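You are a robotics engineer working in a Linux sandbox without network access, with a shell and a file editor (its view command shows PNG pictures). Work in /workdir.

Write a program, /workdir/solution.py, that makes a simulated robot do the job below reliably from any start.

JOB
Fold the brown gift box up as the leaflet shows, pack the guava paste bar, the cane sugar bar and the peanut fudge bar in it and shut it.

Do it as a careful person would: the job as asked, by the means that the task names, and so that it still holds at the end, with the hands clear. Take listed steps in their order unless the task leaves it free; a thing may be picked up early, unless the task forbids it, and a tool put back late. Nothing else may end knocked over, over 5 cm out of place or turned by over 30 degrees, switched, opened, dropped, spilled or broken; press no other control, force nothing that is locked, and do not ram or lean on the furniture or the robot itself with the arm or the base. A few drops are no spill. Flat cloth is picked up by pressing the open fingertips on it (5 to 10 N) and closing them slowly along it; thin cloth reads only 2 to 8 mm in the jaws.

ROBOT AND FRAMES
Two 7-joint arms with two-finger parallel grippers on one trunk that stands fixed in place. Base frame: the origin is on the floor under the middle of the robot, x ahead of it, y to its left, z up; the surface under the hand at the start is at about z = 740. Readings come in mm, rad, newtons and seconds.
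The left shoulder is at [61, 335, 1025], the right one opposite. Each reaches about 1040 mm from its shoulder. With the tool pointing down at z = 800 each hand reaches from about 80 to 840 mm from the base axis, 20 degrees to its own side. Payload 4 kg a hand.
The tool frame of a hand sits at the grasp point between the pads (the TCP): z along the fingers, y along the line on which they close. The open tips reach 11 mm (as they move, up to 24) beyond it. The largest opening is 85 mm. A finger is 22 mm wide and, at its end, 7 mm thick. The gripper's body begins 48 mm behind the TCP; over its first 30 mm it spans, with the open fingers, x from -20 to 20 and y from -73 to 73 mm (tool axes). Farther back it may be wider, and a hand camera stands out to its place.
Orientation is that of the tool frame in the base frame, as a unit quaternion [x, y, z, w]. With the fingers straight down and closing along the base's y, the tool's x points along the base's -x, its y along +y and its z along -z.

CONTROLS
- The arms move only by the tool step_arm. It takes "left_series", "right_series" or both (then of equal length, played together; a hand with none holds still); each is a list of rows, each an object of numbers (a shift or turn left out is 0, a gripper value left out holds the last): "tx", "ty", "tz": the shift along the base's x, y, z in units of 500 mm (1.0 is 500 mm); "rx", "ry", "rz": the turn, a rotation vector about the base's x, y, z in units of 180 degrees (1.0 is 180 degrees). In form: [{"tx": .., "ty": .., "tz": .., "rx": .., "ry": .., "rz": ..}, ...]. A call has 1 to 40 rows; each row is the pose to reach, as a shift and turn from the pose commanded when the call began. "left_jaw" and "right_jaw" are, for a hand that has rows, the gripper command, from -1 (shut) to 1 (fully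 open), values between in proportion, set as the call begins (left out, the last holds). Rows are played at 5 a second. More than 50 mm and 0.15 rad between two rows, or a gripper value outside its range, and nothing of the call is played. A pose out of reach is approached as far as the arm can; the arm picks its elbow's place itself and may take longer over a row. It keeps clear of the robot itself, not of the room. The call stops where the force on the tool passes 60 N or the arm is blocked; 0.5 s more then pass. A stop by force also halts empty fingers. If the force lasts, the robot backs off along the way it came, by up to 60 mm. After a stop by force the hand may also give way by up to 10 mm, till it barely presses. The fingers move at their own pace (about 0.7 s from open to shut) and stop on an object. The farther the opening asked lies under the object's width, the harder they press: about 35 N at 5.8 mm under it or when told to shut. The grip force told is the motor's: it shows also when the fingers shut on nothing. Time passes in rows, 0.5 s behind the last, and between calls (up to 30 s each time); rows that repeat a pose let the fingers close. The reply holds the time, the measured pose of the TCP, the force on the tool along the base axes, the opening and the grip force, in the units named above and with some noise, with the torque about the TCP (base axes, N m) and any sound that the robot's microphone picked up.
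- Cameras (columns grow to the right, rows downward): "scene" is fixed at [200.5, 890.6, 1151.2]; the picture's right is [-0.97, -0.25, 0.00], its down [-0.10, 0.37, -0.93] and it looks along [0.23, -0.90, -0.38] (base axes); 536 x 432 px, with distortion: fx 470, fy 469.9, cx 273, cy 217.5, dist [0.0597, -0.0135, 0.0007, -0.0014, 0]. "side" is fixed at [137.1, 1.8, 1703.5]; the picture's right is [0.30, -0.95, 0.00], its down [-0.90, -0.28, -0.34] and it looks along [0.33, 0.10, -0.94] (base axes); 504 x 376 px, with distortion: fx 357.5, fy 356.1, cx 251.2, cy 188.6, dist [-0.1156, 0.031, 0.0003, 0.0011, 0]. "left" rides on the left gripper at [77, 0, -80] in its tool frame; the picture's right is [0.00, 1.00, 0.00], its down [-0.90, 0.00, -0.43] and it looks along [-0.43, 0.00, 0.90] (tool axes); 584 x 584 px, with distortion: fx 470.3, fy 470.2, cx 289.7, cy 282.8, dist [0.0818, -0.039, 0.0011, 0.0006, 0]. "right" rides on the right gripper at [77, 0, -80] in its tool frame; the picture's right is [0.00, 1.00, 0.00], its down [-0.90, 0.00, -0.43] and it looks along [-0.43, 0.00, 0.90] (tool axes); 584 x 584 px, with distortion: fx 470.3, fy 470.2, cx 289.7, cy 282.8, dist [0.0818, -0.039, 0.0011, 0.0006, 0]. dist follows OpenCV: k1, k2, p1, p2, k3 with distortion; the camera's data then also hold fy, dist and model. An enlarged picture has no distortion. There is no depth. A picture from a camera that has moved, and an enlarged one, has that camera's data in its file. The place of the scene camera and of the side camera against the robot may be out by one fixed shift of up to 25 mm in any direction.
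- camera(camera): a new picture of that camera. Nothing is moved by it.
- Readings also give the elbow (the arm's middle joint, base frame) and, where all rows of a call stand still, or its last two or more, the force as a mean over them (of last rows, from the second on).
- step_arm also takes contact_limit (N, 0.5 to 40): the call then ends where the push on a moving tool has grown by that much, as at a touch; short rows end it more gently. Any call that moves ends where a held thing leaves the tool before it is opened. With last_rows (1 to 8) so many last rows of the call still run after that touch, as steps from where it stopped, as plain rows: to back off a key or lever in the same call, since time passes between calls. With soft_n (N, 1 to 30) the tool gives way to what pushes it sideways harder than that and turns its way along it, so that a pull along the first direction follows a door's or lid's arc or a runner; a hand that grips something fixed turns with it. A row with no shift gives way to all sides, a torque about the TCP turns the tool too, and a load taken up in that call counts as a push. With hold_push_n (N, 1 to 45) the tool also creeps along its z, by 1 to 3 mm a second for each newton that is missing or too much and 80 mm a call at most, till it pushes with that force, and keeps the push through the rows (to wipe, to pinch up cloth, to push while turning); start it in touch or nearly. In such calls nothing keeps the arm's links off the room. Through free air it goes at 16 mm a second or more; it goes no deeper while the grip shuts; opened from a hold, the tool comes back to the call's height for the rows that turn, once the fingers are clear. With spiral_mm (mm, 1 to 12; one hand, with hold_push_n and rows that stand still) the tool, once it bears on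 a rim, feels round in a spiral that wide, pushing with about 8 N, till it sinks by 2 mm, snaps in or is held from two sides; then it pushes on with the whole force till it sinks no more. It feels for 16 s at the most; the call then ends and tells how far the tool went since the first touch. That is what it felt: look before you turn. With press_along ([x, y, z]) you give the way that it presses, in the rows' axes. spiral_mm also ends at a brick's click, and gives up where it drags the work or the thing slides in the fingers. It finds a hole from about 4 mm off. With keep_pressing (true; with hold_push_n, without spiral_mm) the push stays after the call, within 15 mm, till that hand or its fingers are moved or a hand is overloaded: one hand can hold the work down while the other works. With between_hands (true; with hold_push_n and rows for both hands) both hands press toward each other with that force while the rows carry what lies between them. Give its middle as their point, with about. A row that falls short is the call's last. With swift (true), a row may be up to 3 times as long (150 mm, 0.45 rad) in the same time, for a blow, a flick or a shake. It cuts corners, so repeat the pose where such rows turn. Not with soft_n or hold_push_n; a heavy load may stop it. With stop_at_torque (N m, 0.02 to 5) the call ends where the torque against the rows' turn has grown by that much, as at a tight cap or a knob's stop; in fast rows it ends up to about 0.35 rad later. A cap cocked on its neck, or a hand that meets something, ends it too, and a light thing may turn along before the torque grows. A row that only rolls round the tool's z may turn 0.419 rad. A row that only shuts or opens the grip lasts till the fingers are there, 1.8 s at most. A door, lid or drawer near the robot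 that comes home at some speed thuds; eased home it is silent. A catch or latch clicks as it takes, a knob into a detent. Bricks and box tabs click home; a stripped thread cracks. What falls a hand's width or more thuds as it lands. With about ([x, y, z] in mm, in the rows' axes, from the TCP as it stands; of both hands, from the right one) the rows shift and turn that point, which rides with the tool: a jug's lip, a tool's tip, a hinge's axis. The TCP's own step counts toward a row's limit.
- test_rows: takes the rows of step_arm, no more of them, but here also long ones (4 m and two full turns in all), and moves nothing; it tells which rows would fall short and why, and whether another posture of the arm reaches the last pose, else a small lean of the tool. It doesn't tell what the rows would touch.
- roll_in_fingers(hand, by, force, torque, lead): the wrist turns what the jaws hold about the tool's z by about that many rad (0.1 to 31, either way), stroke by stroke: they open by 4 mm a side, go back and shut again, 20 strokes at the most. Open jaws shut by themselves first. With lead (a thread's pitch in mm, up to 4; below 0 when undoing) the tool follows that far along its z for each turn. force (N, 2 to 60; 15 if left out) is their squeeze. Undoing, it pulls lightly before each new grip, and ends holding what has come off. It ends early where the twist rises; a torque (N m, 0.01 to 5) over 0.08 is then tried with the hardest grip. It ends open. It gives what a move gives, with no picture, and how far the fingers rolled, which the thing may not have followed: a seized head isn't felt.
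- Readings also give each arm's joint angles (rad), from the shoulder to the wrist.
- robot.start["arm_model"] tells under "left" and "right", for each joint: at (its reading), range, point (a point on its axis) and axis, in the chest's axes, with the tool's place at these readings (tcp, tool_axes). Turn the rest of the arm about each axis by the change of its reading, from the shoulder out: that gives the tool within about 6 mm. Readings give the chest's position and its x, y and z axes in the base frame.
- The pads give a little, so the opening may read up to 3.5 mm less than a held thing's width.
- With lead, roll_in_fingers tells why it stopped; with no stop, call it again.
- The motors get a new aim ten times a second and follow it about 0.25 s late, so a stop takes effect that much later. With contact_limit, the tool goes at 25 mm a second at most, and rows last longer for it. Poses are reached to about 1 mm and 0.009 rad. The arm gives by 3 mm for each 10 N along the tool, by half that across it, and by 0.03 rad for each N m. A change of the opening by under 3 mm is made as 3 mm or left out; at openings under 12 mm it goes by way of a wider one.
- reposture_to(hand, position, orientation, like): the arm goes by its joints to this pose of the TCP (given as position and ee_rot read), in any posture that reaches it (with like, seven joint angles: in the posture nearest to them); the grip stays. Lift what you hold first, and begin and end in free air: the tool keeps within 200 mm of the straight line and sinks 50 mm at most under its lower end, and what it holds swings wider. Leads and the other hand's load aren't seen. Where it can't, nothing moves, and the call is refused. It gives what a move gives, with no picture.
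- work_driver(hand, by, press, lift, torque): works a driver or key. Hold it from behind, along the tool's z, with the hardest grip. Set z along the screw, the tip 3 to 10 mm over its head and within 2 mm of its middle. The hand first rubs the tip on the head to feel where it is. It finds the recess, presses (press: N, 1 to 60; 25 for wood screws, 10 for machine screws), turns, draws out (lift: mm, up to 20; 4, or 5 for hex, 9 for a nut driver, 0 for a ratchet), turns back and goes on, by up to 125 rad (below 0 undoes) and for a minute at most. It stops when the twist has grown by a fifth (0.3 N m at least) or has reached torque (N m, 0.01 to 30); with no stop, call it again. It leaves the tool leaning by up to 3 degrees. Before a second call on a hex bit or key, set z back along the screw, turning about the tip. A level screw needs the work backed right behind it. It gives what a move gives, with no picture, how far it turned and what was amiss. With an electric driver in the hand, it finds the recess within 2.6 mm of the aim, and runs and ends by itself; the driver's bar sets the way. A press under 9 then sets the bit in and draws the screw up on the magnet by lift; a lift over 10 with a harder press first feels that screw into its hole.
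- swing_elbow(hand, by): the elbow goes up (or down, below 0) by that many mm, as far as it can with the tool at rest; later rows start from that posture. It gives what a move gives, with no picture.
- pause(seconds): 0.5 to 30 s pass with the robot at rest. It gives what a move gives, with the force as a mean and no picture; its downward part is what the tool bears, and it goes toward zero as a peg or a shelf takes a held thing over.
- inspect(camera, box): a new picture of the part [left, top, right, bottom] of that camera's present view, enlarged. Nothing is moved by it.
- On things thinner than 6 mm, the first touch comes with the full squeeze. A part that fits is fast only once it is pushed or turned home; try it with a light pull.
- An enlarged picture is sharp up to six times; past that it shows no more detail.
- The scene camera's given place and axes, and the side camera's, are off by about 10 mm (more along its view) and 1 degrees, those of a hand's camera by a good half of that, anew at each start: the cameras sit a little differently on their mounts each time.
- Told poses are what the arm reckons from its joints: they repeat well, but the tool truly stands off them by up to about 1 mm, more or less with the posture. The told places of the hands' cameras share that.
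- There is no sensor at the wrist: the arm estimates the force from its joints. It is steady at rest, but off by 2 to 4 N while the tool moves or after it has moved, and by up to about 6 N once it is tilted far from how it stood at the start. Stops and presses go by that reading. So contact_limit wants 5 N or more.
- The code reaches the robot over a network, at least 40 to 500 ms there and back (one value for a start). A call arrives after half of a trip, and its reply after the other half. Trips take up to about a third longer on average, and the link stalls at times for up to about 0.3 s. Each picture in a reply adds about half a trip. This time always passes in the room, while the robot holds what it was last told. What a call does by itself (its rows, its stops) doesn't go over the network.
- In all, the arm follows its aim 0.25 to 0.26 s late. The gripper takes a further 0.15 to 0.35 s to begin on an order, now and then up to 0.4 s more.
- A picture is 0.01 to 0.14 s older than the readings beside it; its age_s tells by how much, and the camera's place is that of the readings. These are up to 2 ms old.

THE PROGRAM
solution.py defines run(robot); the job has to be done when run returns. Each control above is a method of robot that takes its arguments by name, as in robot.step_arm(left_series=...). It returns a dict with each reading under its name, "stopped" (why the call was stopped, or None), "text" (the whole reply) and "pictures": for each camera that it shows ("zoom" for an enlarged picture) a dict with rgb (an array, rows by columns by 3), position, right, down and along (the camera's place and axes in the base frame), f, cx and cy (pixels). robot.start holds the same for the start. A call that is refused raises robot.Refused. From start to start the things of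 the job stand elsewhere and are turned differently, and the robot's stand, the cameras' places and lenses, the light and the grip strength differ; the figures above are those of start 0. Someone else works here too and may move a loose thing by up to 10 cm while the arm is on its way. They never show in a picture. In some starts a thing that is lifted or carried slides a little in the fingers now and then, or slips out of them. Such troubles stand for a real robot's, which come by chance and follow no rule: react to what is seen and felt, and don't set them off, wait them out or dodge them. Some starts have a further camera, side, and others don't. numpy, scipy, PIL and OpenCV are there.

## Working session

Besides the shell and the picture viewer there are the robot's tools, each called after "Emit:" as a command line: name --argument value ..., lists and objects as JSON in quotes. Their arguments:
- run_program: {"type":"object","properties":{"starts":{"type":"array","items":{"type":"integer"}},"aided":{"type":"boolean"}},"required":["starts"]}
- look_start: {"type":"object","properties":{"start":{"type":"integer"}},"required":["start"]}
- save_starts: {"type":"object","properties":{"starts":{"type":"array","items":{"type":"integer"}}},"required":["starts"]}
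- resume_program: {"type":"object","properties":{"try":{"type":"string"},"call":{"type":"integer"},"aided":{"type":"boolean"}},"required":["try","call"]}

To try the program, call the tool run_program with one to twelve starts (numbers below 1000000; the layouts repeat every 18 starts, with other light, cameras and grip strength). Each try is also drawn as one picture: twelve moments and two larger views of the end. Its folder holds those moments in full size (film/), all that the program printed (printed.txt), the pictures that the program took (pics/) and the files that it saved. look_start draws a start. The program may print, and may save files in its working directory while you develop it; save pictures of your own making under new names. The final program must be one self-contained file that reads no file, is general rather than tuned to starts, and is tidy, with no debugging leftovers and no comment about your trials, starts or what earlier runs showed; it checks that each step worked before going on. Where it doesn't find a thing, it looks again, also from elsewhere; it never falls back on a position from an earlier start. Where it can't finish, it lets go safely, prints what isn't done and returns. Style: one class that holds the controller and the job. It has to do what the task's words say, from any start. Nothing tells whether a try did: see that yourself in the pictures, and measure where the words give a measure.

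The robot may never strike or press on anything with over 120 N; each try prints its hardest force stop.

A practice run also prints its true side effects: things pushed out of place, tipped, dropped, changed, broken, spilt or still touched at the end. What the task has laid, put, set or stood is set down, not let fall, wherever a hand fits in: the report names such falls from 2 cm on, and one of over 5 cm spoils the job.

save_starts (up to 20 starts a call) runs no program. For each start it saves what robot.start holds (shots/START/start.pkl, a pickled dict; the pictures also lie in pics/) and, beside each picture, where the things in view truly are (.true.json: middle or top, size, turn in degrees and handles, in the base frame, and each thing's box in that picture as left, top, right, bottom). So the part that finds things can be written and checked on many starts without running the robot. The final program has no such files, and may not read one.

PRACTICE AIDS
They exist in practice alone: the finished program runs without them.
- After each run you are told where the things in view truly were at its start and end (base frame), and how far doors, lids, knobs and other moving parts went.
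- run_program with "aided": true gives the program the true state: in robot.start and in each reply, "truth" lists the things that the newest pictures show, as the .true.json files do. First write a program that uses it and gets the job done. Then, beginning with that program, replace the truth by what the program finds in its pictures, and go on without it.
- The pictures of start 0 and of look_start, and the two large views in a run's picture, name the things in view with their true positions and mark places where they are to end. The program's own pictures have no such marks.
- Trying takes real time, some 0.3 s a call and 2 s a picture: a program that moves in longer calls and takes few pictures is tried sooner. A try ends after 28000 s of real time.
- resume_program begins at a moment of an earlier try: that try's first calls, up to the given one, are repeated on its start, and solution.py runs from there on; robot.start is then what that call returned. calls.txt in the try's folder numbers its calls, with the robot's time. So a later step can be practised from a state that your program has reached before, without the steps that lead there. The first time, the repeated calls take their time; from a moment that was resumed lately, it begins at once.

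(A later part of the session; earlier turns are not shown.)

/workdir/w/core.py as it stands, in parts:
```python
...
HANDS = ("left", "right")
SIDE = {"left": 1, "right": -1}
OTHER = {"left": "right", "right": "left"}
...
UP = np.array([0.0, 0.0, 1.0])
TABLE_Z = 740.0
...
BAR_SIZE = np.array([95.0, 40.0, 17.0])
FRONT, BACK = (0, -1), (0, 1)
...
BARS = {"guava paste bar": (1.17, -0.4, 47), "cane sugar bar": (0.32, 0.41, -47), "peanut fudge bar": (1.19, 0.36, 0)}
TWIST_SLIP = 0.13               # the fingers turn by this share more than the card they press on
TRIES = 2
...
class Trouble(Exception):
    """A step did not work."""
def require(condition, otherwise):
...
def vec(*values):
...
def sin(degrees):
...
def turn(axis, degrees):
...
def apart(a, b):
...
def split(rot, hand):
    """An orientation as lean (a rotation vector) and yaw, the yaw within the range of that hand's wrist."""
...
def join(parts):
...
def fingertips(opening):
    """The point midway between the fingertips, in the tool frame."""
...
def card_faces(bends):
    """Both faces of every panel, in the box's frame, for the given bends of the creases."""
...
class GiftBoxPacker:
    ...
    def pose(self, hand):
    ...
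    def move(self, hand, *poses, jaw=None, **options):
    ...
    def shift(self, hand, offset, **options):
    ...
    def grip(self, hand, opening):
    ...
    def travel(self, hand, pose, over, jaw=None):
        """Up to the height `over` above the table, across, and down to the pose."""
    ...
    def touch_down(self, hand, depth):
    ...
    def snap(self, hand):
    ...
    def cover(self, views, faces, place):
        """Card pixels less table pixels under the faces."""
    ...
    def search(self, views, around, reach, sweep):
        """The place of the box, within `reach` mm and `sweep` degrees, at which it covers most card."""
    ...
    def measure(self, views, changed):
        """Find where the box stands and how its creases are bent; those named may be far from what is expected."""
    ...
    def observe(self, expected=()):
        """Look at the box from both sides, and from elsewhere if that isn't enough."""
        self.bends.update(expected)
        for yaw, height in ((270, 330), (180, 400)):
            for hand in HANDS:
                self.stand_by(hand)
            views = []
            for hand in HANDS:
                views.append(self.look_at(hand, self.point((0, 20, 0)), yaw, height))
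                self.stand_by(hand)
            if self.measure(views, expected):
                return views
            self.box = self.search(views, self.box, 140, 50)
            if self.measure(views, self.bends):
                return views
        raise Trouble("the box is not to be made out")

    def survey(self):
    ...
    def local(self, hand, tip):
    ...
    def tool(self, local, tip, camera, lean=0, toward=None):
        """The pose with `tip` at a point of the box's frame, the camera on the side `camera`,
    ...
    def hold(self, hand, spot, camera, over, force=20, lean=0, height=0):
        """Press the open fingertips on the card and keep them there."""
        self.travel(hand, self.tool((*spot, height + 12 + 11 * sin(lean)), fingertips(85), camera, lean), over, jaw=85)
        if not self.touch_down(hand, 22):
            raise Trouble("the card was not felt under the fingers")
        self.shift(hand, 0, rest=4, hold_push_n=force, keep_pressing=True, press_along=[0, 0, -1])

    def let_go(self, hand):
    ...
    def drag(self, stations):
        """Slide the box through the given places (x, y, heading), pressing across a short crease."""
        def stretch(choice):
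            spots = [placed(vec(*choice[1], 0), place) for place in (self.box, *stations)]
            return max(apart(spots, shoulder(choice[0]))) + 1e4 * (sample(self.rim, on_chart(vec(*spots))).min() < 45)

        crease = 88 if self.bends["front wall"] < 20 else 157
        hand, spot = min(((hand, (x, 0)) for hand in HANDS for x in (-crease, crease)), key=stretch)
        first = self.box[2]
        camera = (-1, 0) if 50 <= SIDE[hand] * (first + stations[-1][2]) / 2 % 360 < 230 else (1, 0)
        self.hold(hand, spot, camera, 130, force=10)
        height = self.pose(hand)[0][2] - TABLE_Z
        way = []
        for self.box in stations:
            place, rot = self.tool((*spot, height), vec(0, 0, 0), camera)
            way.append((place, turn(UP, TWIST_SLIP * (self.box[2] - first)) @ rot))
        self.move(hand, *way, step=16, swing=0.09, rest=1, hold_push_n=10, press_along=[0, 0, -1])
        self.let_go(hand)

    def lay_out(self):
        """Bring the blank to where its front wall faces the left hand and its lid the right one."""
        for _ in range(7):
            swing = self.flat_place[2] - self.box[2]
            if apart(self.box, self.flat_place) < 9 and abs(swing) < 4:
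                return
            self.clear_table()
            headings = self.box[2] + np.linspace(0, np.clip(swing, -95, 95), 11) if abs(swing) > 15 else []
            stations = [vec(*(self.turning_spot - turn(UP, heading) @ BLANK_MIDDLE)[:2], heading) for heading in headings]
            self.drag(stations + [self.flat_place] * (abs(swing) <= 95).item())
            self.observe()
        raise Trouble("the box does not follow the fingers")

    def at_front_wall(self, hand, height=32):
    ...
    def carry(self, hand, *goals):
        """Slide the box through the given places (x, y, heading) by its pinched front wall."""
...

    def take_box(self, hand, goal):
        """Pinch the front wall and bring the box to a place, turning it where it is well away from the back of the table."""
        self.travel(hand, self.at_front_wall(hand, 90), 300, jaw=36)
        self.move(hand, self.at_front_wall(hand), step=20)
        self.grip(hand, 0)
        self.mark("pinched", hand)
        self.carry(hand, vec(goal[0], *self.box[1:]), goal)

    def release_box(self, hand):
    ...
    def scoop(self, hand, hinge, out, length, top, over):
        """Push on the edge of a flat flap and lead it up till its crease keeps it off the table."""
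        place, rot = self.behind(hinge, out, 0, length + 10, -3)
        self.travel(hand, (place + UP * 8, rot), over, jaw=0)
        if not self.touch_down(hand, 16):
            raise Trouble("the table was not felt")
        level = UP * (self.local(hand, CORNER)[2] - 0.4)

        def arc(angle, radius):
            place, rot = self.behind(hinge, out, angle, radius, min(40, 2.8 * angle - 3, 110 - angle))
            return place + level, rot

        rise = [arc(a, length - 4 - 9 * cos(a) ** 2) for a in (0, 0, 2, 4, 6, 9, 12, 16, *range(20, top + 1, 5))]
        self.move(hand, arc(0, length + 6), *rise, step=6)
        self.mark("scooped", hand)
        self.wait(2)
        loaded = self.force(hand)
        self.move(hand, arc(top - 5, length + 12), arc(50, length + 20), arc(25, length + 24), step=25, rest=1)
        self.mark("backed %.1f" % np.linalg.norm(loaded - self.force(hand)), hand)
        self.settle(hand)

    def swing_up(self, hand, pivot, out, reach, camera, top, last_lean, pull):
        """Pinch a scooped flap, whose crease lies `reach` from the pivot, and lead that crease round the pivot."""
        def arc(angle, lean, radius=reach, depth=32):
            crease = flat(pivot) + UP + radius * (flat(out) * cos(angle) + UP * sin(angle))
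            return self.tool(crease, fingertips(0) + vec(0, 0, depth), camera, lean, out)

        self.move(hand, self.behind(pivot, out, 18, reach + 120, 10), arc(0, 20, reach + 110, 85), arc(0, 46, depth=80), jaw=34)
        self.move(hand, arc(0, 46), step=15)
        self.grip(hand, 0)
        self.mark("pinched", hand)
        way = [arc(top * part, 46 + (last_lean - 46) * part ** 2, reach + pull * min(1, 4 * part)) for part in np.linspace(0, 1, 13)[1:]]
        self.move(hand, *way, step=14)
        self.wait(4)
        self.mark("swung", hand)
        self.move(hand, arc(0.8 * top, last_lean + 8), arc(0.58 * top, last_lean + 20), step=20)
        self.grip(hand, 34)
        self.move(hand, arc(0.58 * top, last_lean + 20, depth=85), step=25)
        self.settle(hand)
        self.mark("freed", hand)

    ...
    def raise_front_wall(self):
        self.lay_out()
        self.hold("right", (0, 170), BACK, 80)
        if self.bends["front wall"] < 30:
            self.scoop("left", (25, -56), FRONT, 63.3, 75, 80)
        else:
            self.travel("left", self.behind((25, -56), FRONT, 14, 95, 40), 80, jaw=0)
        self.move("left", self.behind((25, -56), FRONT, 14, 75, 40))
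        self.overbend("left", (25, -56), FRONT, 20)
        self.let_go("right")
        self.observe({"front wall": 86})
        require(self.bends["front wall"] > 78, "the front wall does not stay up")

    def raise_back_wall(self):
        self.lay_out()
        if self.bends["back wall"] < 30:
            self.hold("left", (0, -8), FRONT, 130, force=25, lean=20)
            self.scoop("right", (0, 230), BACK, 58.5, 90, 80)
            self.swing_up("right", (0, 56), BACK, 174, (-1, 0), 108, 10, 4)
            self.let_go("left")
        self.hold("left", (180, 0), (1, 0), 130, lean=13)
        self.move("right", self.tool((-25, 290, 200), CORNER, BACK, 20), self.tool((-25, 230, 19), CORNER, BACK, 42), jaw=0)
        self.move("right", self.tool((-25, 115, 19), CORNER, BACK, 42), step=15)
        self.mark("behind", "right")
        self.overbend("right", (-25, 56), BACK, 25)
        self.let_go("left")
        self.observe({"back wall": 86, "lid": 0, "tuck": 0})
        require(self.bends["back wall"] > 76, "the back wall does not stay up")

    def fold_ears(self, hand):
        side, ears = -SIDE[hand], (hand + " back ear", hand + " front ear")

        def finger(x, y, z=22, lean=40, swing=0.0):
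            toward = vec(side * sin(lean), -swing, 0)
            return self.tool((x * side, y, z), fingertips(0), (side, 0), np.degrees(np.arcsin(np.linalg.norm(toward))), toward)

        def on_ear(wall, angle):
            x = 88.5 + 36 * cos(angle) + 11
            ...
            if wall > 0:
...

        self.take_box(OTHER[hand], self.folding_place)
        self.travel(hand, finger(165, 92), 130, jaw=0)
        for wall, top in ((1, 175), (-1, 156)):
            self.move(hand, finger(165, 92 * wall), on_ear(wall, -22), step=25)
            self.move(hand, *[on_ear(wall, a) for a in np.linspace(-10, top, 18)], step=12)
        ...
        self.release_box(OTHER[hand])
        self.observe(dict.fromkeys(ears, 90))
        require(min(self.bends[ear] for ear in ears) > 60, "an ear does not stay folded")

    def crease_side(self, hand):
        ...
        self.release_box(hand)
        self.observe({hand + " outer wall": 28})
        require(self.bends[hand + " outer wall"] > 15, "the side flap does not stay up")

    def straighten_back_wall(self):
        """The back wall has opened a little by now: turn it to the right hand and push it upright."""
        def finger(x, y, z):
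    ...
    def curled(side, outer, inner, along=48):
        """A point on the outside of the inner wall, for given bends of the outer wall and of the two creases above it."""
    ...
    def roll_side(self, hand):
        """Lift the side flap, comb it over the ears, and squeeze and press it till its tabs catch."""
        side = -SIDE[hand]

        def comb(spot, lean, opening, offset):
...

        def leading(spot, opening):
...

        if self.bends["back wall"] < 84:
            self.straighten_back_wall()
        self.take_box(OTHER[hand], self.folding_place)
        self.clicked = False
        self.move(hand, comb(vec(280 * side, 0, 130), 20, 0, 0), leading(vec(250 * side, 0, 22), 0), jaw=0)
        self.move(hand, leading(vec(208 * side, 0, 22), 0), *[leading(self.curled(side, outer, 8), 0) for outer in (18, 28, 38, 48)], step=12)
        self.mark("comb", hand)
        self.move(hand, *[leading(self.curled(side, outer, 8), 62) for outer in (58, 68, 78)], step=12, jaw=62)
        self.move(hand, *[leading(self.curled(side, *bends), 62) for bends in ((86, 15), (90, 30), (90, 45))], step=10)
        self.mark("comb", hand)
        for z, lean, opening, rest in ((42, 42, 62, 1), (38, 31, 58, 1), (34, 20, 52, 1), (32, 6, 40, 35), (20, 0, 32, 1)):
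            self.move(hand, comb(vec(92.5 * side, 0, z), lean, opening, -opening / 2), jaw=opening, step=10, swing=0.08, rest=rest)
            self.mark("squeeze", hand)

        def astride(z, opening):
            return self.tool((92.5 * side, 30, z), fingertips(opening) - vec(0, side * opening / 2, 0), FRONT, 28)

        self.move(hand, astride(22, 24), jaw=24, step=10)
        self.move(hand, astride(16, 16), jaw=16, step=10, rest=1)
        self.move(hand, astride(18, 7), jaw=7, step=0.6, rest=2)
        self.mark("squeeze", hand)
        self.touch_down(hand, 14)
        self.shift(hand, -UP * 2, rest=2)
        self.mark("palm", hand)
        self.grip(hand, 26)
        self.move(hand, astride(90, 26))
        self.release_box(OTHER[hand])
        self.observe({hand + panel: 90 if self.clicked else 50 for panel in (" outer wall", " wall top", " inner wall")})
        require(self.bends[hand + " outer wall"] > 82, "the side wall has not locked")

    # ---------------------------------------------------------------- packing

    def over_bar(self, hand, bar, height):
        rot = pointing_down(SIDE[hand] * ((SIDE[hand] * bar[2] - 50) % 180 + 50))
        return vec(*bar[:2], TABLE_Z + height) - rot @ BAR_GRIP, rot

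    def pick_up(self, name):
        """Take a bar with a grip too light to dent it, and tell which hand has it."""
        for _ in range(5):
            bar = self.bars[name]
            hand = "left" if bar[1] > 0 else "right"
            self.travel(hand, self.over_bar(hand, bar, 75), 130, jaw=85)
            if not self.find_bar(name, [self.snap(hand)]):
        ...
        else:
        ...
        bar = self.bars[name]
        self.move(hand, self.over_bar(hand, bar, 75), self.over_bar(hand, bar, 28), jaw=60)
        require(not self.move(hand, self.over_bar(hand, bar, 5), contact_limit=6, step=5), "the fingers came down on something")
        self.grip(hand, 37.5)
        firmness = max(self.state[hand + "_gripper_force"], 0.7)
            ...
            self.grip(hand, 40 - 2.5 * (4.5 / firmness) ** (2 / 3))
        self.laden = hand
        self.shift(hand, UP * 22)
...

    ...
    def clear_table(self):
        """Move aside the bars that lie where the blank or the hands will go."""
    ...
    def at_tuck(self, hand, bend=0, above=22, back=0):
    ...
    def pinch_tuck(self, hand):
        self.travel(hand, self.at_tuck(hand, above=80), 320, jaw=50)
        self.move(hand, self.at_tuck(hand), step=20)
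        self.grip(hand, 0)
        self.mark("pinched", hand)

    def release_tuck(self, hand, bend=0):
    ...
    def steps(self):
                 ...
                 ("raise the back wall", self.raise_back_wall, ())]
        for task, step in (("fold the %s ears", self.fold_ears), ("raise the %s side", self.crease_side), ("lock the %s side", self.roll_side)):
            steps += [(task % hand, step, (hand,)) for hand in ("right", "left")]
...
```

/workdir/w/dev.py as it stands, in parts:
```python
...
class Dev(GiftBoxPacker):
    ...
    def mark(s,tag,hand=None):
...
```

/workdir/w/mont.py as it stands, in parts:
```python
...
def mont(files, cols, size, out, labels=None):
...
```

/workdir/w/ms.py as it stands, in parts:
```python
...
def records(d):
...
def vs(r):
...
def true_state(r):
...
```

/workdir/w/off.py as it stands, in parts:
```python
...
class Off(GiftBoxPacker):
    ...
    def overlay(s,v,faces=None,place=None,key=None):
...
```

```bash
cd /workdir/w && cat > p1.py <<'EOF'
import re
s=open('core.py').read()
def rep(a,b,n=1):
    global s
    assert s.count(a)==n,(a,s.count(a))
    s=s.replace(a,b)
rep('''            self.box = self.search(views, self.box, 140, 50)
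            if self.measure(views, self.bends):
                return views
        raise Trouble("the box is not to be made out")
''','''            self.box = self.search(views, self.box, 160, 90)
            if self.measure(views, expected):
                return views
        raise Trouble("the box is not to be made out")

    def confirm_box(self, hand):
        """Make sure by the other hand's camera that the box was not moved while this hand was on its way."""
        views, faces = [self.snap(OTHER[hand])], card_faces(self.bends)[::2]
        here, best = (self.cover(views, faces, place) for place in (self.box, self.search(views, self.box, 120, 20)))
        self.mark("confirm %.0f %.0f" % (here, best))
''')
rep('''        crease = 88 if self.bends["front wall"] < 20 else 157
        hand, spot = min(((hand, (x, 0)) for hand in HANDS for x in (-crease, crease)), key=stretch)
        first = self.box[2]
        camera = (-1, 0) if 50 <= SIDE[hand] * (first + stations[-1][2]) / 2 % 360 < 230 else (1, 0)
        self.hold(hand, spot, camera, 130, force=10)
        height = self.pose(hand)[0][2] - TABLE_Z
        way = []
        for self.box in stations:
            place, rot = self.tool((*spot, height), vec(0, 0, 0), camera)
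            way.append((place, turn(UP, TWIST_SLIP * (self.box[2] - first)) @ rot))
''','''        hand, spot = min(((hand, (x, 56)) for hand in HANDS for x in (-89.7, 89.7)), key=stretch)
        first = self.box[2]
        facing = -1 if 50 <= SIDE[hand] * (first + stations[-1][2]) / 2 % 360 < 230 else 1
        self.hold(hand, (spot[0] - 11 * facing, spot[1]), (facing, 0), 130, force=10, lean=5)
        tip = fingertips(85) + vec(11, 0, 0)
        height = self.local(hand, tip)[2]
        way = []
        for self.box in stations:
            place, rot = self.tool((*spot, height), tip, (facing, 0), 5)
            way.append((place, turn(UP, TWIST_SLIP * (self.box[2] - first)) @ rot))
''')
rep('TWIST_SLIP = 0.13 ','TWIST_SLIP = 0.05 ')
rep('''        self.travel(hand, self.tool((*spot, height + 12 + 11 * sin(lean)), fingertips(85), camera, lean), over, jaw=85)
        if not self.touch_down(hand, 22):
            raise Trouble("the card was not felt under the fingers")
''','''        self.travel(hand, self.tool((*spot, height + 12 + 11 * sin(lean)), fingertips(85), camera, lean), over, jaw=85)
        self.confirm_box(hand)
        require(self.touch_down(hand, 22), "the card was not felt under the fingers")
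''')
rep('''        if not self.touch_down(hand, 16):
            raise Trouble("the table was not felt")
''','''        require(self.touch_down(hand, 16), "the table was not felt")
''')
rep('''    def lay_out(self):
        """Bring the blank to where its front wall faces the left hand and its lid the right one."""
        for _ in range(7):
            swing = self.flat_place[2] - self.box[2]
            if apart(self.box, self.flat_place) < 9 and abs(swing) < 4:
                return
            self.clear_table()
''','''    def lay_out(self, within):
        """Bring the blank to where its front wall faces the left hand and its lid the right one."""
        for _ in range(7):
            self.clear_table()
            swing = self.flat_place[2] - self.box[2]
            if apart(self.box, self.flat_place) < within and abs(swing) < within / 3:
                return
''')
rep('''        self.move(hand, self.at_front_wall(hand), step=20)
        self.grip(hand, 0)
        self.mark("pinched", hand)
        self.carry(''','''        self.confirm_box(hand)
        self.pinch(hand, self.at_front_wall(hand))
        self.carry(''')
rep('''    def take_box(self, hand, goal):''','''    def pinch(self, hand, pose):
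        """Bring the open fingers astride a panel and shut them on it."""
        require(not self.move(hand, pose, step=5, contact_limit=10), "the fingers met the box too early")
        self.grip(hand, 0)
        self.mark("pinched %.1f" % self.opening(hand), hand)
        require(self.opening(hand) > 0.7, "the card is not between the fingers")

    def take_box(self, hand, goal):''')
rep('''        self.move(hand, arc(0, 46), step=15)
        self.grip(hand, 0)
        self.mark("pinched", hand)
''','''        self.pinch(hand, arc(0, 46))
''')
rep('''        self.move(hand, self.at_tuck(hand), step=20)
        self.grip(hand, 0)
        self.mark("pinched", hand)
''','''        self.confirm_box(hand)
        self.pinch(hand, self.at_tuck(hand))
''')
rep('''        self.lay_out()
        self.hold("right", (0, 170), BACK, 80)''','''        self.lay_out(12)
        self.hold("right", (0, 170), BACK, 80)''')
rep('''        self.lay_out()
        if self.bends["back wall"] < 30:
''','''        if self.bends["back wall"] < 30:
            self.lay_out(24)
''')
rep('self.hold("left", (180, 0), (1, 0), 130, lean=13)','self.hold("left", (175, 0), (1, 0), 130, lean=13)')
rep('''        self.take_box(OTHER[hand], self.folding_place)
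        self.travel(hand, finger(165, 92), 130, jaw=0)
        for wall, top in ((1, 175), (-1, 156)):
''','''        if self.bends["back wall"] < 60:
            self.straighten_back_wall()
        self.take_box(OTHER[hand], self.folding_place)
        for ear, wall, top in zip(ears, (1, -1), (175, 156)):
            if self.bends[ear] > 60:
                continue
            if self.pose(hand)[0][2] > TABLE_Z + 200:
                self.travel(hand, finger(165, 92 * wall), 130, jaw=0)
''')
rep('''        self.observe(dict.fromkeys(ears, 90))''','''        self.observe({"back wall": 69, **dict.fromkeys(ears, 90)})''')
rep('''        self.observe({hand + " outer wall": 28})''','''        self.observe({"back wall": 69, hand + " outer wall": 29})''')
a=s.index('        if self.bends["back wall"] < 84:'); b=s.index('    # ---------------------------------------------------------------- packing')
s=s[:a]+'''        if self.bends["back wall"] < 84:
            self.straighten_back_wall()
        self.take_box(OTHER[hand], self.folding_place)
        self.move(hand, comb(vec(280 * side, 0, 130), 20, 0, 0), leading(vec(250 * side, 0, 22), 0), jaw=0)
        self.move(hand, leading(vec(208 * side, 0, 22), 0), *[leading(self.curled(side, outer, 8), 0) for outer in (18, 28, 38, 48)], step=12)
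        self.mark("comb", hand)
        self.move(hand, *[leading(self.curled(side, outer, 8), 62) for outer in (58, 68, 78)], step=12, jaw=62)
        self.move(hand, *[leading(self.curled(side, *bends), 62) for bends in ((86, 15), (90, 30), (90, 45))], step=10)
        self.mark("comb", hand)
        for z, lean, opening, rest in ((42, 42, 62, 1), (38, 31, 58, 1), (34, 20, 52, 1), (32, 6, 40, 35), (20, 0, 32, 1)):
            self.move(hand, comb(vec(92.5 * side, 0, z), lean, opening, -opening / 2), jaw=opening, step=10, swing=0.08, rest=rest)
            self.mark("squeeze", hand)

    def press_till_click(self, hand, depth, forces):
        for force in forces:
            self.touch_down(hand, depth)
            self.shift(hand, 0, rest=8, hold_push_n=force, press_along=[0, 0, -1])
            self.mark("press %d" % force, hand)
            if self.clicked:
                return

    def lock_side(self, hand):
        """Squeeze the doubled wall flat and press on its top till its tabs click into the base."""
        side = -SIDE[hand]

        def astride(z, opening):
            return self.tool((92.5 * side, 30, z), fingertips(opening) - vec(0, side * opening / 2, 0), FRONT, 28)

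        self.move(hand, astride(22, 24), jaw=24, step=10)
        self.move(hand, astride(16, 16), jaw=16, step=10, rest=1)
        self.move(hand, astride(18, 7), jaw=7, step=0.6, rest=2)
        self.mark("squeeze", hand)
        self.shift(hand, -UP * 14, contact_limit=14, step=2)
        self.mark("palm", hand)
        self.grip(hand, 26)
        self.move(hand, astride(90, 26))
        if not self.clicked:
            self.move(hand, self.tool((88.5 * side, -8, 78), fingertips(0), FRONT), jaw=0, rest=3)
            self.touch_down(hand, 20)
            for force in (10, 15, 20, 26):
                if not self.clicked:
                    self.shift(hand, 0, rest=10, hold_push_n=force)
                    self.mark("press %d" % force, hand)
            self.let_go(hand)

    def fold_side(self, hand):
        panels = [hand + panel for panel in (" outer wall", " wall top", " inner wall")]
        if self.bends["back wall"] < 84:
            self.straighten_back_wall()
        self.take_box(OTHER[hand], self.folding_place)
        self.clicked = False
        if self.bends[panels[0]] < 75:
            self.roll_side(hand)
        else:
            self.travel(hand, self.tool((75 * -SIDE[hand], 0, 30), fingertips(45), FRONT), 130, jaw=45)
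        self.lock_side(hand)
        self.release_box(OTHER[hand])
        self.observe(dict.fromkeys(panels, 90))
        require(self.clicked and self.bends[panels[0]] > 82, "the side wall has not locked")

'''+s[b:]
a=s.index('    def press_till_click'); b=s.index('    def lock_side')
s=s[:a]+s[b:]
rep('''        if self.bends["back wall"] < 84:
            self.straighten_back_wall()
        self.take_box(OTHER[hand], self.folding_place)
        self.move(hand, comb(''','''        self.move(hand, comb(''')
rep('''"""Lift the side flap, comb it over the ears, and squeeze and press it till its tabs catch."""''','''"""Lift the side flap with one finger and comb it over the ears and down into the box."""''')
rep('("lock the %s side", self.roll_side)','("lock the %s side", self.fold_side)')
rep('self.travel(hand, self.over_bar(hand, bar, 75), 130, jaw=85)','self.travel(hand, self.over_bar(hand, bar, 40), 130, jaw=85)')
rep('self.move(hand, self.over_bar(hand, bar, 75), self.over_bar(hand, bar, 28), jaw=60)','self.move(hand, self.over_bar(hand, bar, 40), self.over_bar(hand, bar, 28), jaw=60)')
open('core.py','w').write(s)
EOF
python3 p1.py && python3 -c "import core" && grep -n "first grip" ../runs/046_*/marks.txt | cut -c1-120 && grep -n "\] bar [0-9]" ../runs/046_*/marks.txt | cut -c1-140
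```

```text
../runs/046_start907/marks.txt:12:[43] first grip 0.8 [-182,69,4] f[1,1,1] o37 box+1+2+0/+0 
../runs/046_start907/marks.txt:17:[57] first grip 20.5 [-265,107,4] f[0,1,2] o40 box+1+2+0/+0 
../runs/046_start907/marks.txt:22:[69] first grip 4.5 [400,-76,3] f[1,2,1] o39 box+1+2+0/+0 
../runs/046_start909/marks.txt:12:[43] first grip 0.7 [313,-58,3] f[1,0,-1] o38 box-1+0+0/-0 
../runs/046_start909/marks.txt:17:[57] first grip 17.9 [143,-200,3] f[2,1,0] o40 box-1+0+0/-0 
../runs/046_start909/marks.txt:22:[69] first grip 3.7 [-275,292,3] f[-1,-1,2] o39 box-1+0+0/-0 
../runs/046_start909/marks.txt:126:[407] first grip 1.7 [-432,-55,3] f[0,-1,-1] o37 box+1-0+0/+0 
../runs/046_start909/marks.txt:134:[428] first grip 17.6 [-451,64,3] f[0,-2,-2] o40 box+1-0+0/+0 
../runs/046_start909/marks.txt:142:[447] first grip 4.3 [430,73,4] f[0,1,1] o39 box+0-0+0/+0 
../runs/046_start912/marks.txt:12:[43] first grip 16.7 [-282,123,3] f[1,0,1] o40 box+1-0+0/-1 
../runs/046_start912/marks.txt:17:[55] first grip 3.7 [207,203,4] f[0,-1,2] o39 box+1-0+0/-1 
../runs/046_start916/marks.txt:12:[42] first grip 1.2 [-188,-306,3] f[2,0,-1] o38 box-1-0+0/+1 
../runs/046_start916/marks.txt:17:[56] first grip 18.7 [-320,-283,4] f[0,1,-3] o40 box-1-0+0/+1 
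../runs/046_start916/marks.txt:108:[340] first grip 1.1 [-362,123,3] f[2,1,0] o38 box+1-1+0/+0 
../runs/046_start916/marks.txt:116:[361] first grip 19.3 [-443,34,3] f[2,-1,0] o40 box+1-1+0/+0 
../runs/046_start916/marks.txt:124:[380] first grip 6.0 [443,-90,4] f[1,0,0] o38 box+1-1+0/+0 
../runs/046_start907/marks.txt:13:[46] bar 4.5 [-181,70,26] f[1,-1,-2] o33 box+1+2+0/+0 held[-4,0,19] t2 
../runs/046_start907/marks.txt:18:[58] bar 19.8 [-264,107,25] f[1,0,-1] o40 box+1+2+0/+0 held[-5,-1,19] t0 
../runs/046_start907/marks.txt:23:[70] bar 4.2 [400,-76,25] f[1,3,0] o39 box+1+2+0/+0 held[-5,0,18] t0 
../runs/046_start909/marks.txt:13:[46] bar 5.1 [313,-58,25] f[0,0,-3] o33 box-1+0+0/-0 held[-6,0,19] t0 
../runs/046_start909/marks.txt:18:[58] bar 18.3 [143,-200,25] f[1,0,-3] o40 box-1+0+0/-0 held[-7,0,18] t0 
../runs/046_start909/marks.txt:23:[70] bar 3.9 [-274,292,24] f[0,-1,1] o39 box-1+0+0/-0 held[-6,0,18] t0 
../runs/046_start909/marks.txt:127:[410] bar 2.0 [-432,-55,26] f[-2,0,-2] o36 box+1-0+0/+0 held[-8,0,19] t0 
../runs/046_start909/marks.txt:135:[429] bar 17.7 [-450,63,26] f[1,-2,-2] o40 box+1-0+0/+0 held[-7,0,19] t0 
../runs/046_start909/marks.txt:143:[448] bar 4.6 [429,72,26] f[-1,1,0] o39 box+0-0+0/+0 held[-7,0,20] t0 
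../runs/046_start912/marks.txt:13:[44] bar 16.6 [-281,124,25] f[0,1,-1] o40 box+1-0+0/-1 held[-6,0,18] t0 
../runs/046_start912/marks.txt:18:[56] bar 4.5 [207,204,26] f[0,-1,-2] o39 box+1-0+0/-1 held[-8,0,19] t0 
../runs/046_start916/marks.txt:13:[45] bar 3.6 [-187,-305,25] f[0,0,-4] o35 box-1-0+0/+1 held[-7,0,19] t0 
../runs/046_start916/marks.txt:18:[57] bar 19.2 [-320,-284,25] f[-2,0,-2] o40 box-1-0+0/+1 held[-6,0,19] t0 
../runs/046_start916/marks.txt:109:[343] bar 2.9 [-362,122,25] f[2,1,-2] o35 box+1-1+0/+0 held[-8,0,19] t0 
../runs/046_start916/marks.txt:117:[362] bar 19.2 [-443,33,25] f[0,-1,-1] o40 box+1-1+0/+0 held[-7,0,19] t0 
../runs/046_start916/marks.txt:125:[381] bar 5.4 [443,-90,26] f[0,0,-2] o38 box+1-1+0/+0 held[-7,1,20] t0 
```

```bash
cd /workdir/w && cat > p2.py <<'EOF'
s=open('core.py').read()
def rep(a,b,n=1):
    global s
    assert s.count(a)==n,(a,s.count(a))
    s=s.replace(a,b)
a=s.index('        self.grip(hand, 37.5)'); b=s.index('        self.laden = hand')
s=s[:a]+'''        squeeze = 2.3
        for _ in range(3):
            self.grip(hand, 44)
            self.grip(hand, BAR_SIZE[1] - squeeze)
            force = self.state[hand + "_gripper_force"]
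            self.mark("grip %.1f %.1f" % (squeeze, force), hand)
            if force > 3:
                break
            squeeze = min(9, squeeze * (4.5 / max(force, 0.8)) ** (2 / 3))
'''+s[b:]
open('core.py','w').write(s)
EOF
python3 p2.py
cat > t7.py <<'EOF'
"""measure() on stored views: true state but for the creases a step is to change; also with the step not done"""
from ms import *
import sys
rng=np.random.default_rng(0)
def short(n): return ''.join(w[0] for w in n.split()) if n not in('lid','tuck') else n
NOM={'front wall':86,'back wall':86,'ear':90,'outer wall':29,'wing':94}
for d in sys.argv[1:]:
    R=records(d)
    for r in R:
        T=r['true']; V=vs(r); tests=[]
        for h in ('right','left'):
            if T.get(h+' outer wall',0)<10 and T.get('back wall',0)>30 and (h=='right' or T.get('right back ear',0)>45) and T.get('right outer wall',0)<10: tests.append({'back wall':69,h+' back ear':90,h+' front ear':90})
            if T.get('left back ear',0)>45 and T.get(h+' outer wall',0)<45 and T.get('back wall')<80: tests.append({'back wall':69,h+' outer wall':29})
            if T.get('right outer wall',0)>20 and T.get('back wall',0)>80 and T.get('right wing',0)<20 and r is not R[-2] and r is not R[-3]: tests.append({h+p:90 for p in(' outer wall',' wall top',' inner wall')})
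            if T.get('left outer wall',0)>80 and r in R[-5:-2]: tests.append({h+' wing':94})
        if T.get('left wing',0)>80: tests.append({'lid':90,'tuck':88})
        for e in tests:
            s=true_state(r); s.box=s.box+rng.normal(0,1,3)*(2,2,.7); s.bends.update(e); t=time.time(); ok=s.measure(V,e)
            print(d,r['n'][-1],s.last,*['%s %.0f/%.0f'%(short(n),s.bends[n],T.get(n,0)) for n in s.bends if n in e or abs(s.bends[n]-T.get(n,0))>5],'%.1fs'%(time.time()-t))
EOF
python3 t7.py 046_909 046_907 2>&1 | tail -70
```

```text
046_909 178 fit 0.98 bw 87/87 rfe -1/-1 rbe -1/-1 0.8s
046_909 203 fit 0.96 bw 68/68 rfe 91/91 rbe 92/91 0.8s
046_909 203 fit 0.96 bw 68/68 lfe -0/-1 lbe -1/-1 0.8s
046_909 211 fit 0.97 bw 69/68 rfe 90/91 rbe 93/91 0.8s
046_909 211 fit 0.98 bw 69/68 lfe -1/-1 lbe -1/-1 0.8s
046_909 225 fit 0.96 bw 68/68 rfe 90/91 rbe 93/91 0.8s
046_909 225 fit 0.96 bw 68/68 lfe -0/-1 lbe -1/-1 0.8s
046_909 250 fit 0.94 bw 68/68 rfe 91/92 rbe 92/91 0.9s
046_909 250 fit 0.94 bw 68/68 lfe -0/-1 lbe -1/-1 0.8s
046_909 275 fit 0.96 bw 67/67 rfe 90/92 rbe 92/91 0.8s
046_909 275 fit 0.96 bw 67/67 row 1/0 0.8s
046_909 275 fit 0.96 bw 67/67 lfe 91/92 lbe 94/91 0.8s
046_909 275 fit 0.95 bw 67/67 low -0/0 0.7s
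046_909 293 fit 0.93 bw 71/70 row 31/30 0.8s
046_909 293 fit 0.93 bw 71/70 low -0/0 0.8s
046_909 311 fit 0.96 bw 71/71 row 31/29 0.8s
046_909 311 fit 0.97 bw 71/71 low 29/29 0.7s
046_909 333 fit 0.99 row 29/29 rwt -16/1 riw 22/1 0.8s
046_909 333 fit 0.98 low 27/28 lwt -12/1 liw 19/1 0.8s
046_909 367 fit 0.98 row 90/90 rwt 90/84 riw 90/96 0.8s
046_909 367 fit 0.99 low 27/28 lwt -12/1 liw 19/1 0.8s
046_909 401 fit 0.97 row 90/90 rwt 93/84 riw 92/95 0.7s
046_909 401 fit 0.98 low 90/90 lwt 92/88 liw 92/92 0.7s
046_909 422 fit 0.98 row 90/90 rwt 93/84 riw 91/95 0.7s
046_909 422 fit 0.98 low 90/90 lwt 92/88 liw 92/92 0.7s
046_909 441 fit 0.98 row 90/90 rwt 90/84 riw 90/95 0.7s
046_909 441 fit 0.98 low 90/90 lwt 92/88 liw 92/92 0.7s
046_909 460 fit 0.96 row 90/90 rwt 93/84 riw 92/95 0.7s
046_909 460 fit 0.96 rw 0/0 0.6s
046_909 460 fit 0.96 low 90/90 lwt 92/88 liw 92/92 0.7s
046_909 460 fit 0.95 lw -0/0 0.6s
046_909 482 fit 0.99 rw 97/96 0.6s
046_909 482 fit 0.99 lw 0/0 0.6s
046_909 504 fit 0.97 rw 97/96 0.7s
046_909 504 fit 0.98 lw 94/94 0.7s
046_909 504 fit 0.98 lid 1/0 tuck 1/1 0.7s
046_909 519 fit 0.95 lid 0/0 tuck 0/1 0.7s
046_909 559 fit 1.00 lid 99/91 tuck 90/88 0.7s
046_907 203 fit 0.89 bw 87/86 rfe -1/-1 rbe 1/-1 0.8s
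046_907 228 fit 0.76 bw 67/68 rfe 90/92 rbe 95/91 0.8s
046_907 228 fit 0.76 bw 67/68 lfe -1/-1 lbe 0/-1 0.8s
046_907 236 fit 0.62 bw 69/68 rfe 90/92 rbe 90/91 0.8s
046_907 236 fit 0.63 bw 69/68 lfe 90/-1 lbe 90/-1 0.8s
046_907 250 fit 0.76 bw 67/68 rfe 90/92 rbe 97/91 0.8s
046_907 250 fit 0.76 bw 67/68 lfe -1/-1 lbe 0/-1 0.7s
046_907 275 fit 0.77 bw 65/65 rfe 90/92 rbe 94/91 0.7s
046_907 275 fit 0.77 bw 65/65 lfe -1/-1 lbe -1/-1 0.7s
046_907 300 fit 0.77 bw 65/67 rfe 91/92 rbe 94/91 0.7s
046_907 300 fit 0.78 bw 65/67 row 1/0 0.6s
046_907 300 fit 0.77 bw 65/67 lfe 89/93 lbe 90/92 0.7s
046_907 300 fit 0.77 bw 65/67 low -1/0 0.6s
046_907 318 fit 0.76 bw 68/70 row 28/28 0.6s
046_907 318 fit 0.75 bw 68/70 low -1/0 0.7s
046_907 332 fit 0.77 bw 68/70 row 27/28 0.7s
046_907 332 fit 0.73 bw 68/70 low -1/0 0.7s
046_907 350 fit 0.77 bw 69/70 row 33/29 0.7s
046_907 350 fit 0.76 bw 69/70 low -1/0 0.8s
```

```bash
cd /workdir/w && python3 ms.py 046_907:228 046_907:236 && sed -n 30,75p ../runs/046_start907/marks.txt | cut -c1-150
```

```text
[113] fit 0.06 
[113] fit 0.79 
     at [461.0,66.0,-160.0] err +1.4 -0.5 +0.5 fw -1/0 bw -1/-0 lid 2/0 tuck 92/-0 low -2/0 lwt 1/-0 liw 2/0 lfe 2/0 lbe 1/0 lw 7/0 row -2/0 rwt 1/0 r
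[128] fit 0.80  STOP stopped in row 1 (left hand): the held thing left the tool; 
     at [476.0,53.0,-179.0] err +1.1 +0.8 -0.2 tuck 95/-0 lw 6/0
[134] scooped [23,-73,60] f[0,-6,10] o0 box-3+6+0/+0 fw=68
[136] backed 10.9 [24,-135,36] f[1,0,1] o0 box-3+4+0/+0 fw=35
[139] overbent [25,-15,27] f[2,-4,3] o0 box-3+4+0/+0 fw=146 rfe=-10
[140] released [25,-113,48] f[1,0,2] o0 box-3+4+0/+0 fw=87 rfe=-1
[151] fit 0.79 
     at [477.0,50.0,-179.0] err +0.8 +0.1 +0.1 fw 87/87 tuck 96/0 lw 8/0
== 2 raise_back_wall  call 151 t416
[165] fit 0.79 
     at [478.0,56.0,-180.0] err +0.4 +0.5 +0.1 tuck 96/0 lw 8/0
[171] scooped [-3,230,59] f[1,3,11] o0 box-3-6+0/-0 tuck=83
[173] backed 12.2 [-1,305,35] f[2,-1,-1] o0 box-3-6+0/-0 tuck=45
[176] pinched [11,250,26] f[1,-5,4] o2 box-3-6+0/-0 tuck=42
[178] swung [10,6,203] f[-3,0,3] o2 box-3-3+0/-0 bw=104 lid=5 tuck=-29
[181] freed [11,179,229] f[1,-1,0] o34 box-3-3+0/-0 bw=51 lid=2 tuck=-3
[190] behind [-25,115,19] f[1,-1,-1] o0 box-2-4+0/-0  STOP stopped in row 1 (left hand): the held thing left the tool; 
[192] overbent [-26,13,27] f[0,3,5] o0 box-2-4+0/-0 bw=147 lbe=-13 rbe=-13
[193] released [-25,114,48] f[0,-1,0] o0 box-2-4+0/-0 bw=87 lbe=-1 lid=0 rbe=-1
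[204] fit 0.90 
     at [478.0,60.0,-180.0] err +1.8 +0.2 -0.2 bw 86/86 lid 1/0 tuck -3/-3
== 3 fold_ears right call 204 t581
[207] pinched [-39,-56,32] f[2,0,2] o2 box-2-0+0/+0 bw=85 fw=90
[212] ear [54,40,22] f[0,1,3] o0 box-0-1+0/-1 bw=68 rbe=152
[213] released [157,20,29] f[-4,-1,1] o0 box+0+0+0/+0 rbe=91
[216] ear [56,-29,34] f[1,0,1] o0 box+0+0+0/+0 rfe=153
[217] released [156,-19,28] f[-1,-1,0] o0 box+0+0+0/+0 rfe=92
[229] fit 0.54 fw=87
[229] fit 0.64 
[237] fit 0.15 
[237] fit 0.52 
[243] FAILED 
== 3 fold_ears right call 243 t699
[251] fit 0.55 
[251] fit 0.66 
     at [431.0,-1.0,-90.0] err +1.4 +0.5 +0.4 fw 87/87 bw 67/68 lid -0/0 tuck 3/-3 low -0/0 lwt 3/-0 liw -2/0 lfe -0/-1 lbe -1/-1 lw 0/0 row 1/0 rwt 1
[254] pinched [-40,-56,31] f[1,-2,2] o2 box-1+0+0/-0 fw=90
[259] ear [54,40,23] f[2,-1,3] o0 box-3+1+0/+0 bw=65 rbe=145 rfe=108
[260] released [156,19,29] f[-1,-1,-1] o0 box-1+1+0/+0 rbe=91 rfe=92
[263] ear [55,-29,33] f[0,0,0] o0 box-1+0+0/+0 rfe=153
[264] released [157,-20,28] f[-2,-1,0] o0 box-1+1+0/+0 rfe=92
[276] fit 0.69 fw=87
     at [431.0,-0.0,-90.0] err +1.1 -0.3 +0.2 tuck 4/-3 rwt 101/-0 riw -11/0 rfe 90/92 rbe 97/91
```

View /tmp/m.png

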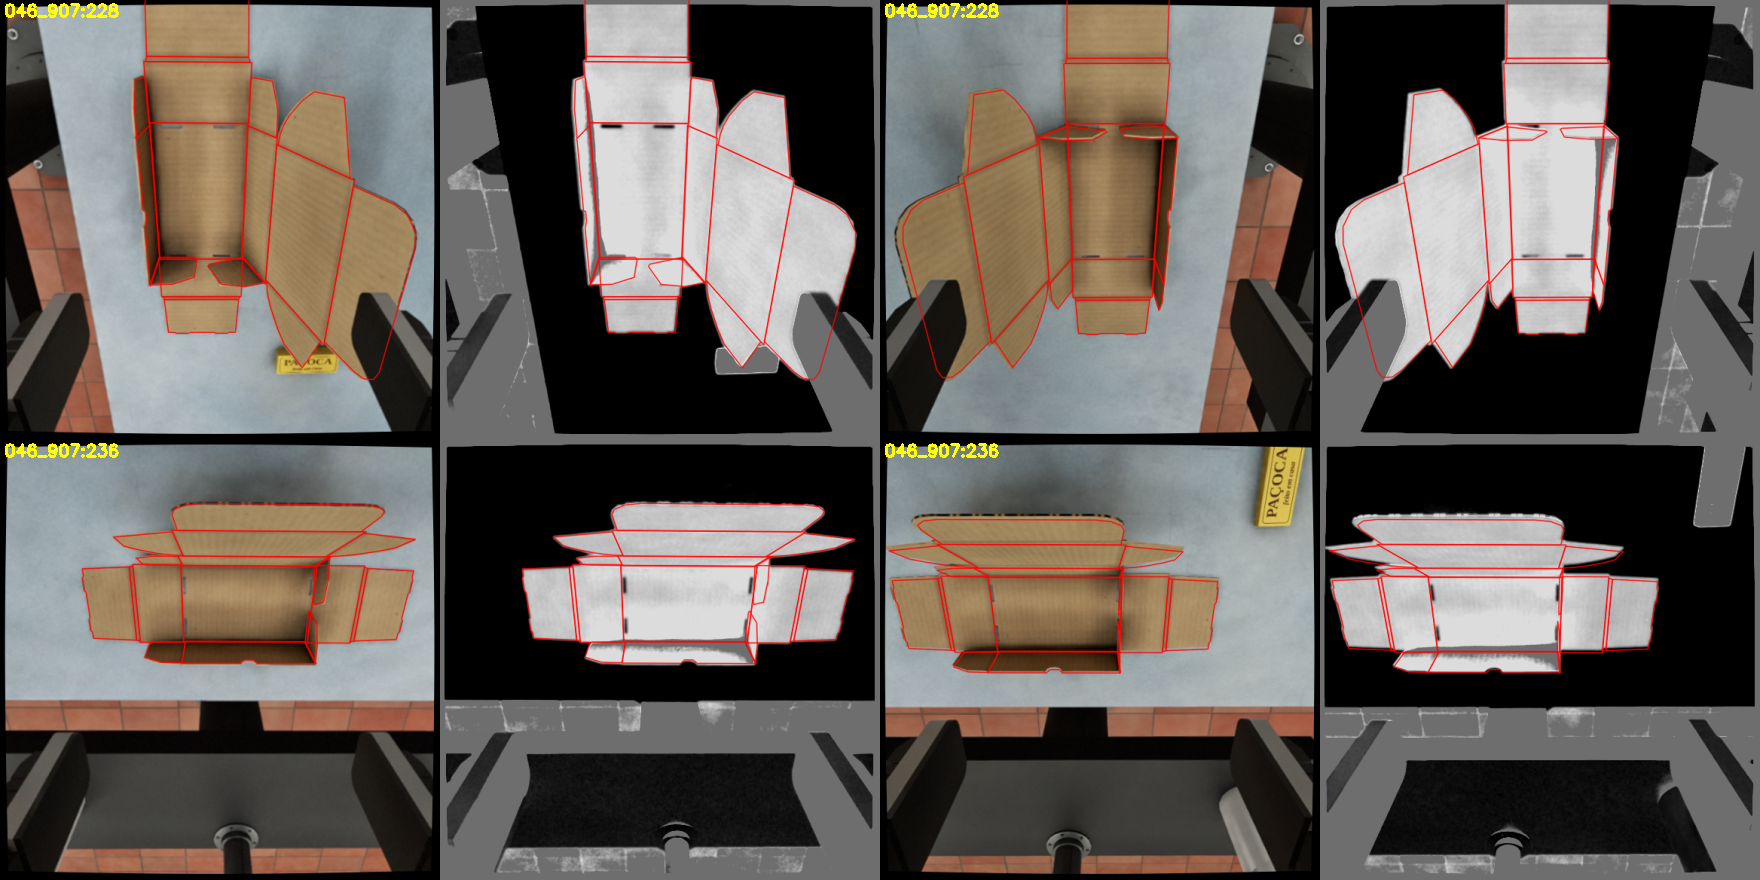

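```bash
cd /workdir/w && grep -h calib ../runs/046_*/marks.txt; sed -n 1,30p ../runs/046_start907/marks.txt | grep -v "grip\|down" | cut -c1-150; cat > t8.py <<'EOF'
from ms import *
d=sys.argv[1]; R=records(d); r=R[0]
V=[v for v in views(r['run']) if not v['file'].split('/')[-1].startswith('000')][:14]
s=Off(); s.mount=r['mount']
import re
m=re.search(r'calib \[([^\]]*)\]',open(r['run']+'/marks.txt').read()); s.box=vec(*map(float,m.group(1).split(',')[:3]))
mont([s.overlay(v) for v in V],5,(380,380),'/tmp/m.png',[v['hand'] for v in V])
EOF
python3 t8.py 046_907
```

```text
[38] calib [433.0,217.0,-72.3,-2.9,-2.9,1.8,-0.6,0.9,-0.0,-1.2,5.3,-0.7,0.6,0.2,0.0] 0.85 
[38] calib [654.4,85.7,-227.7,-4.5,0.0,-0.1,-0.6,-0.2,-0.6,2.8,-6.0,2.2,-0.3,-0.3,0.1] 0.94 
[38] calib [348.0,34.9,-85.4,-1.9,1.6,-3.1,0.3,-0.1,-0.9,-0.1,5.4,-8.3,-0.4,-0.3,-0.3] 0.89 
[37] calib [512.0,-185.0,-135.5,1.0,2.8,-2.7,0.1,0.5,0.2,-4.0,0.3,-2.2,0.4,0.1,-0.3] 0.92 
== 0 survey  call 0 t0
[38] calib [433.0,217.0,-72.3,-2.9,-2.9,1.8,-0.6,0.9,-0.0,-1.2,5.3,-0.7,0.6,0.2,0.0] 0.85 
[38] bar guava paste bar [449.7,411.6,15.1] 0.90 
     err -1.3 -0.4 +0.1
[38] bar cane sugar bar [459.0,500.0,-3.2] 0.79 
     err -1.0 -1.0 -0.2
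[38] bar peanut fudge bar [487.5,-191.1,2.1] 0.69 
     err -0.5 -3.1 +1.1
== 1 raise_front_wall  call 38 t117
[40] bar guava paste bar [448.8,411.6,15.5] 0.99 
     err -2.2 -0.4 +0.5
[46] bar 4.5 [-181,70,26] f[1,-1,-2] o33 box+1+2+0/+0 held[-4,0,19] t2 
[54] bar cane sugar bar [460.1,500.6,-3.2] 0.94 
     err +0.1 -0.4 -0.2
[58] bar 19.8 [-264,107,25] f[1,0,-1] o40 box+1+2+0/+0 held[-5,-1,19] t0 
[66] bar peanut fudge bar [487.8,-186.8,1.6] 1.00 
     err -0.2 +1.2 +0.6
[70] bar 4.2 [400,-76,25] f[1,3,0] o39 box+1+2+0/+0 held[-5,0,18] t0 
[91] fit 0.02 
[91] fit 0.16 
[99] fit 0.27 
[99] fit 0.68 
     at [507.0,64.0,-99.0] err +1.1 +1.7 +0.4 fw -2/0 bw 14/-0 lid -17/0 tuck 0/-0 low 2/0 lwt -2/-0 liw -2/0 lfe 8/0 lbe 4/0 lw 9/0 row -3/-0 rwt 1/0
[113] fit 0.06 
```

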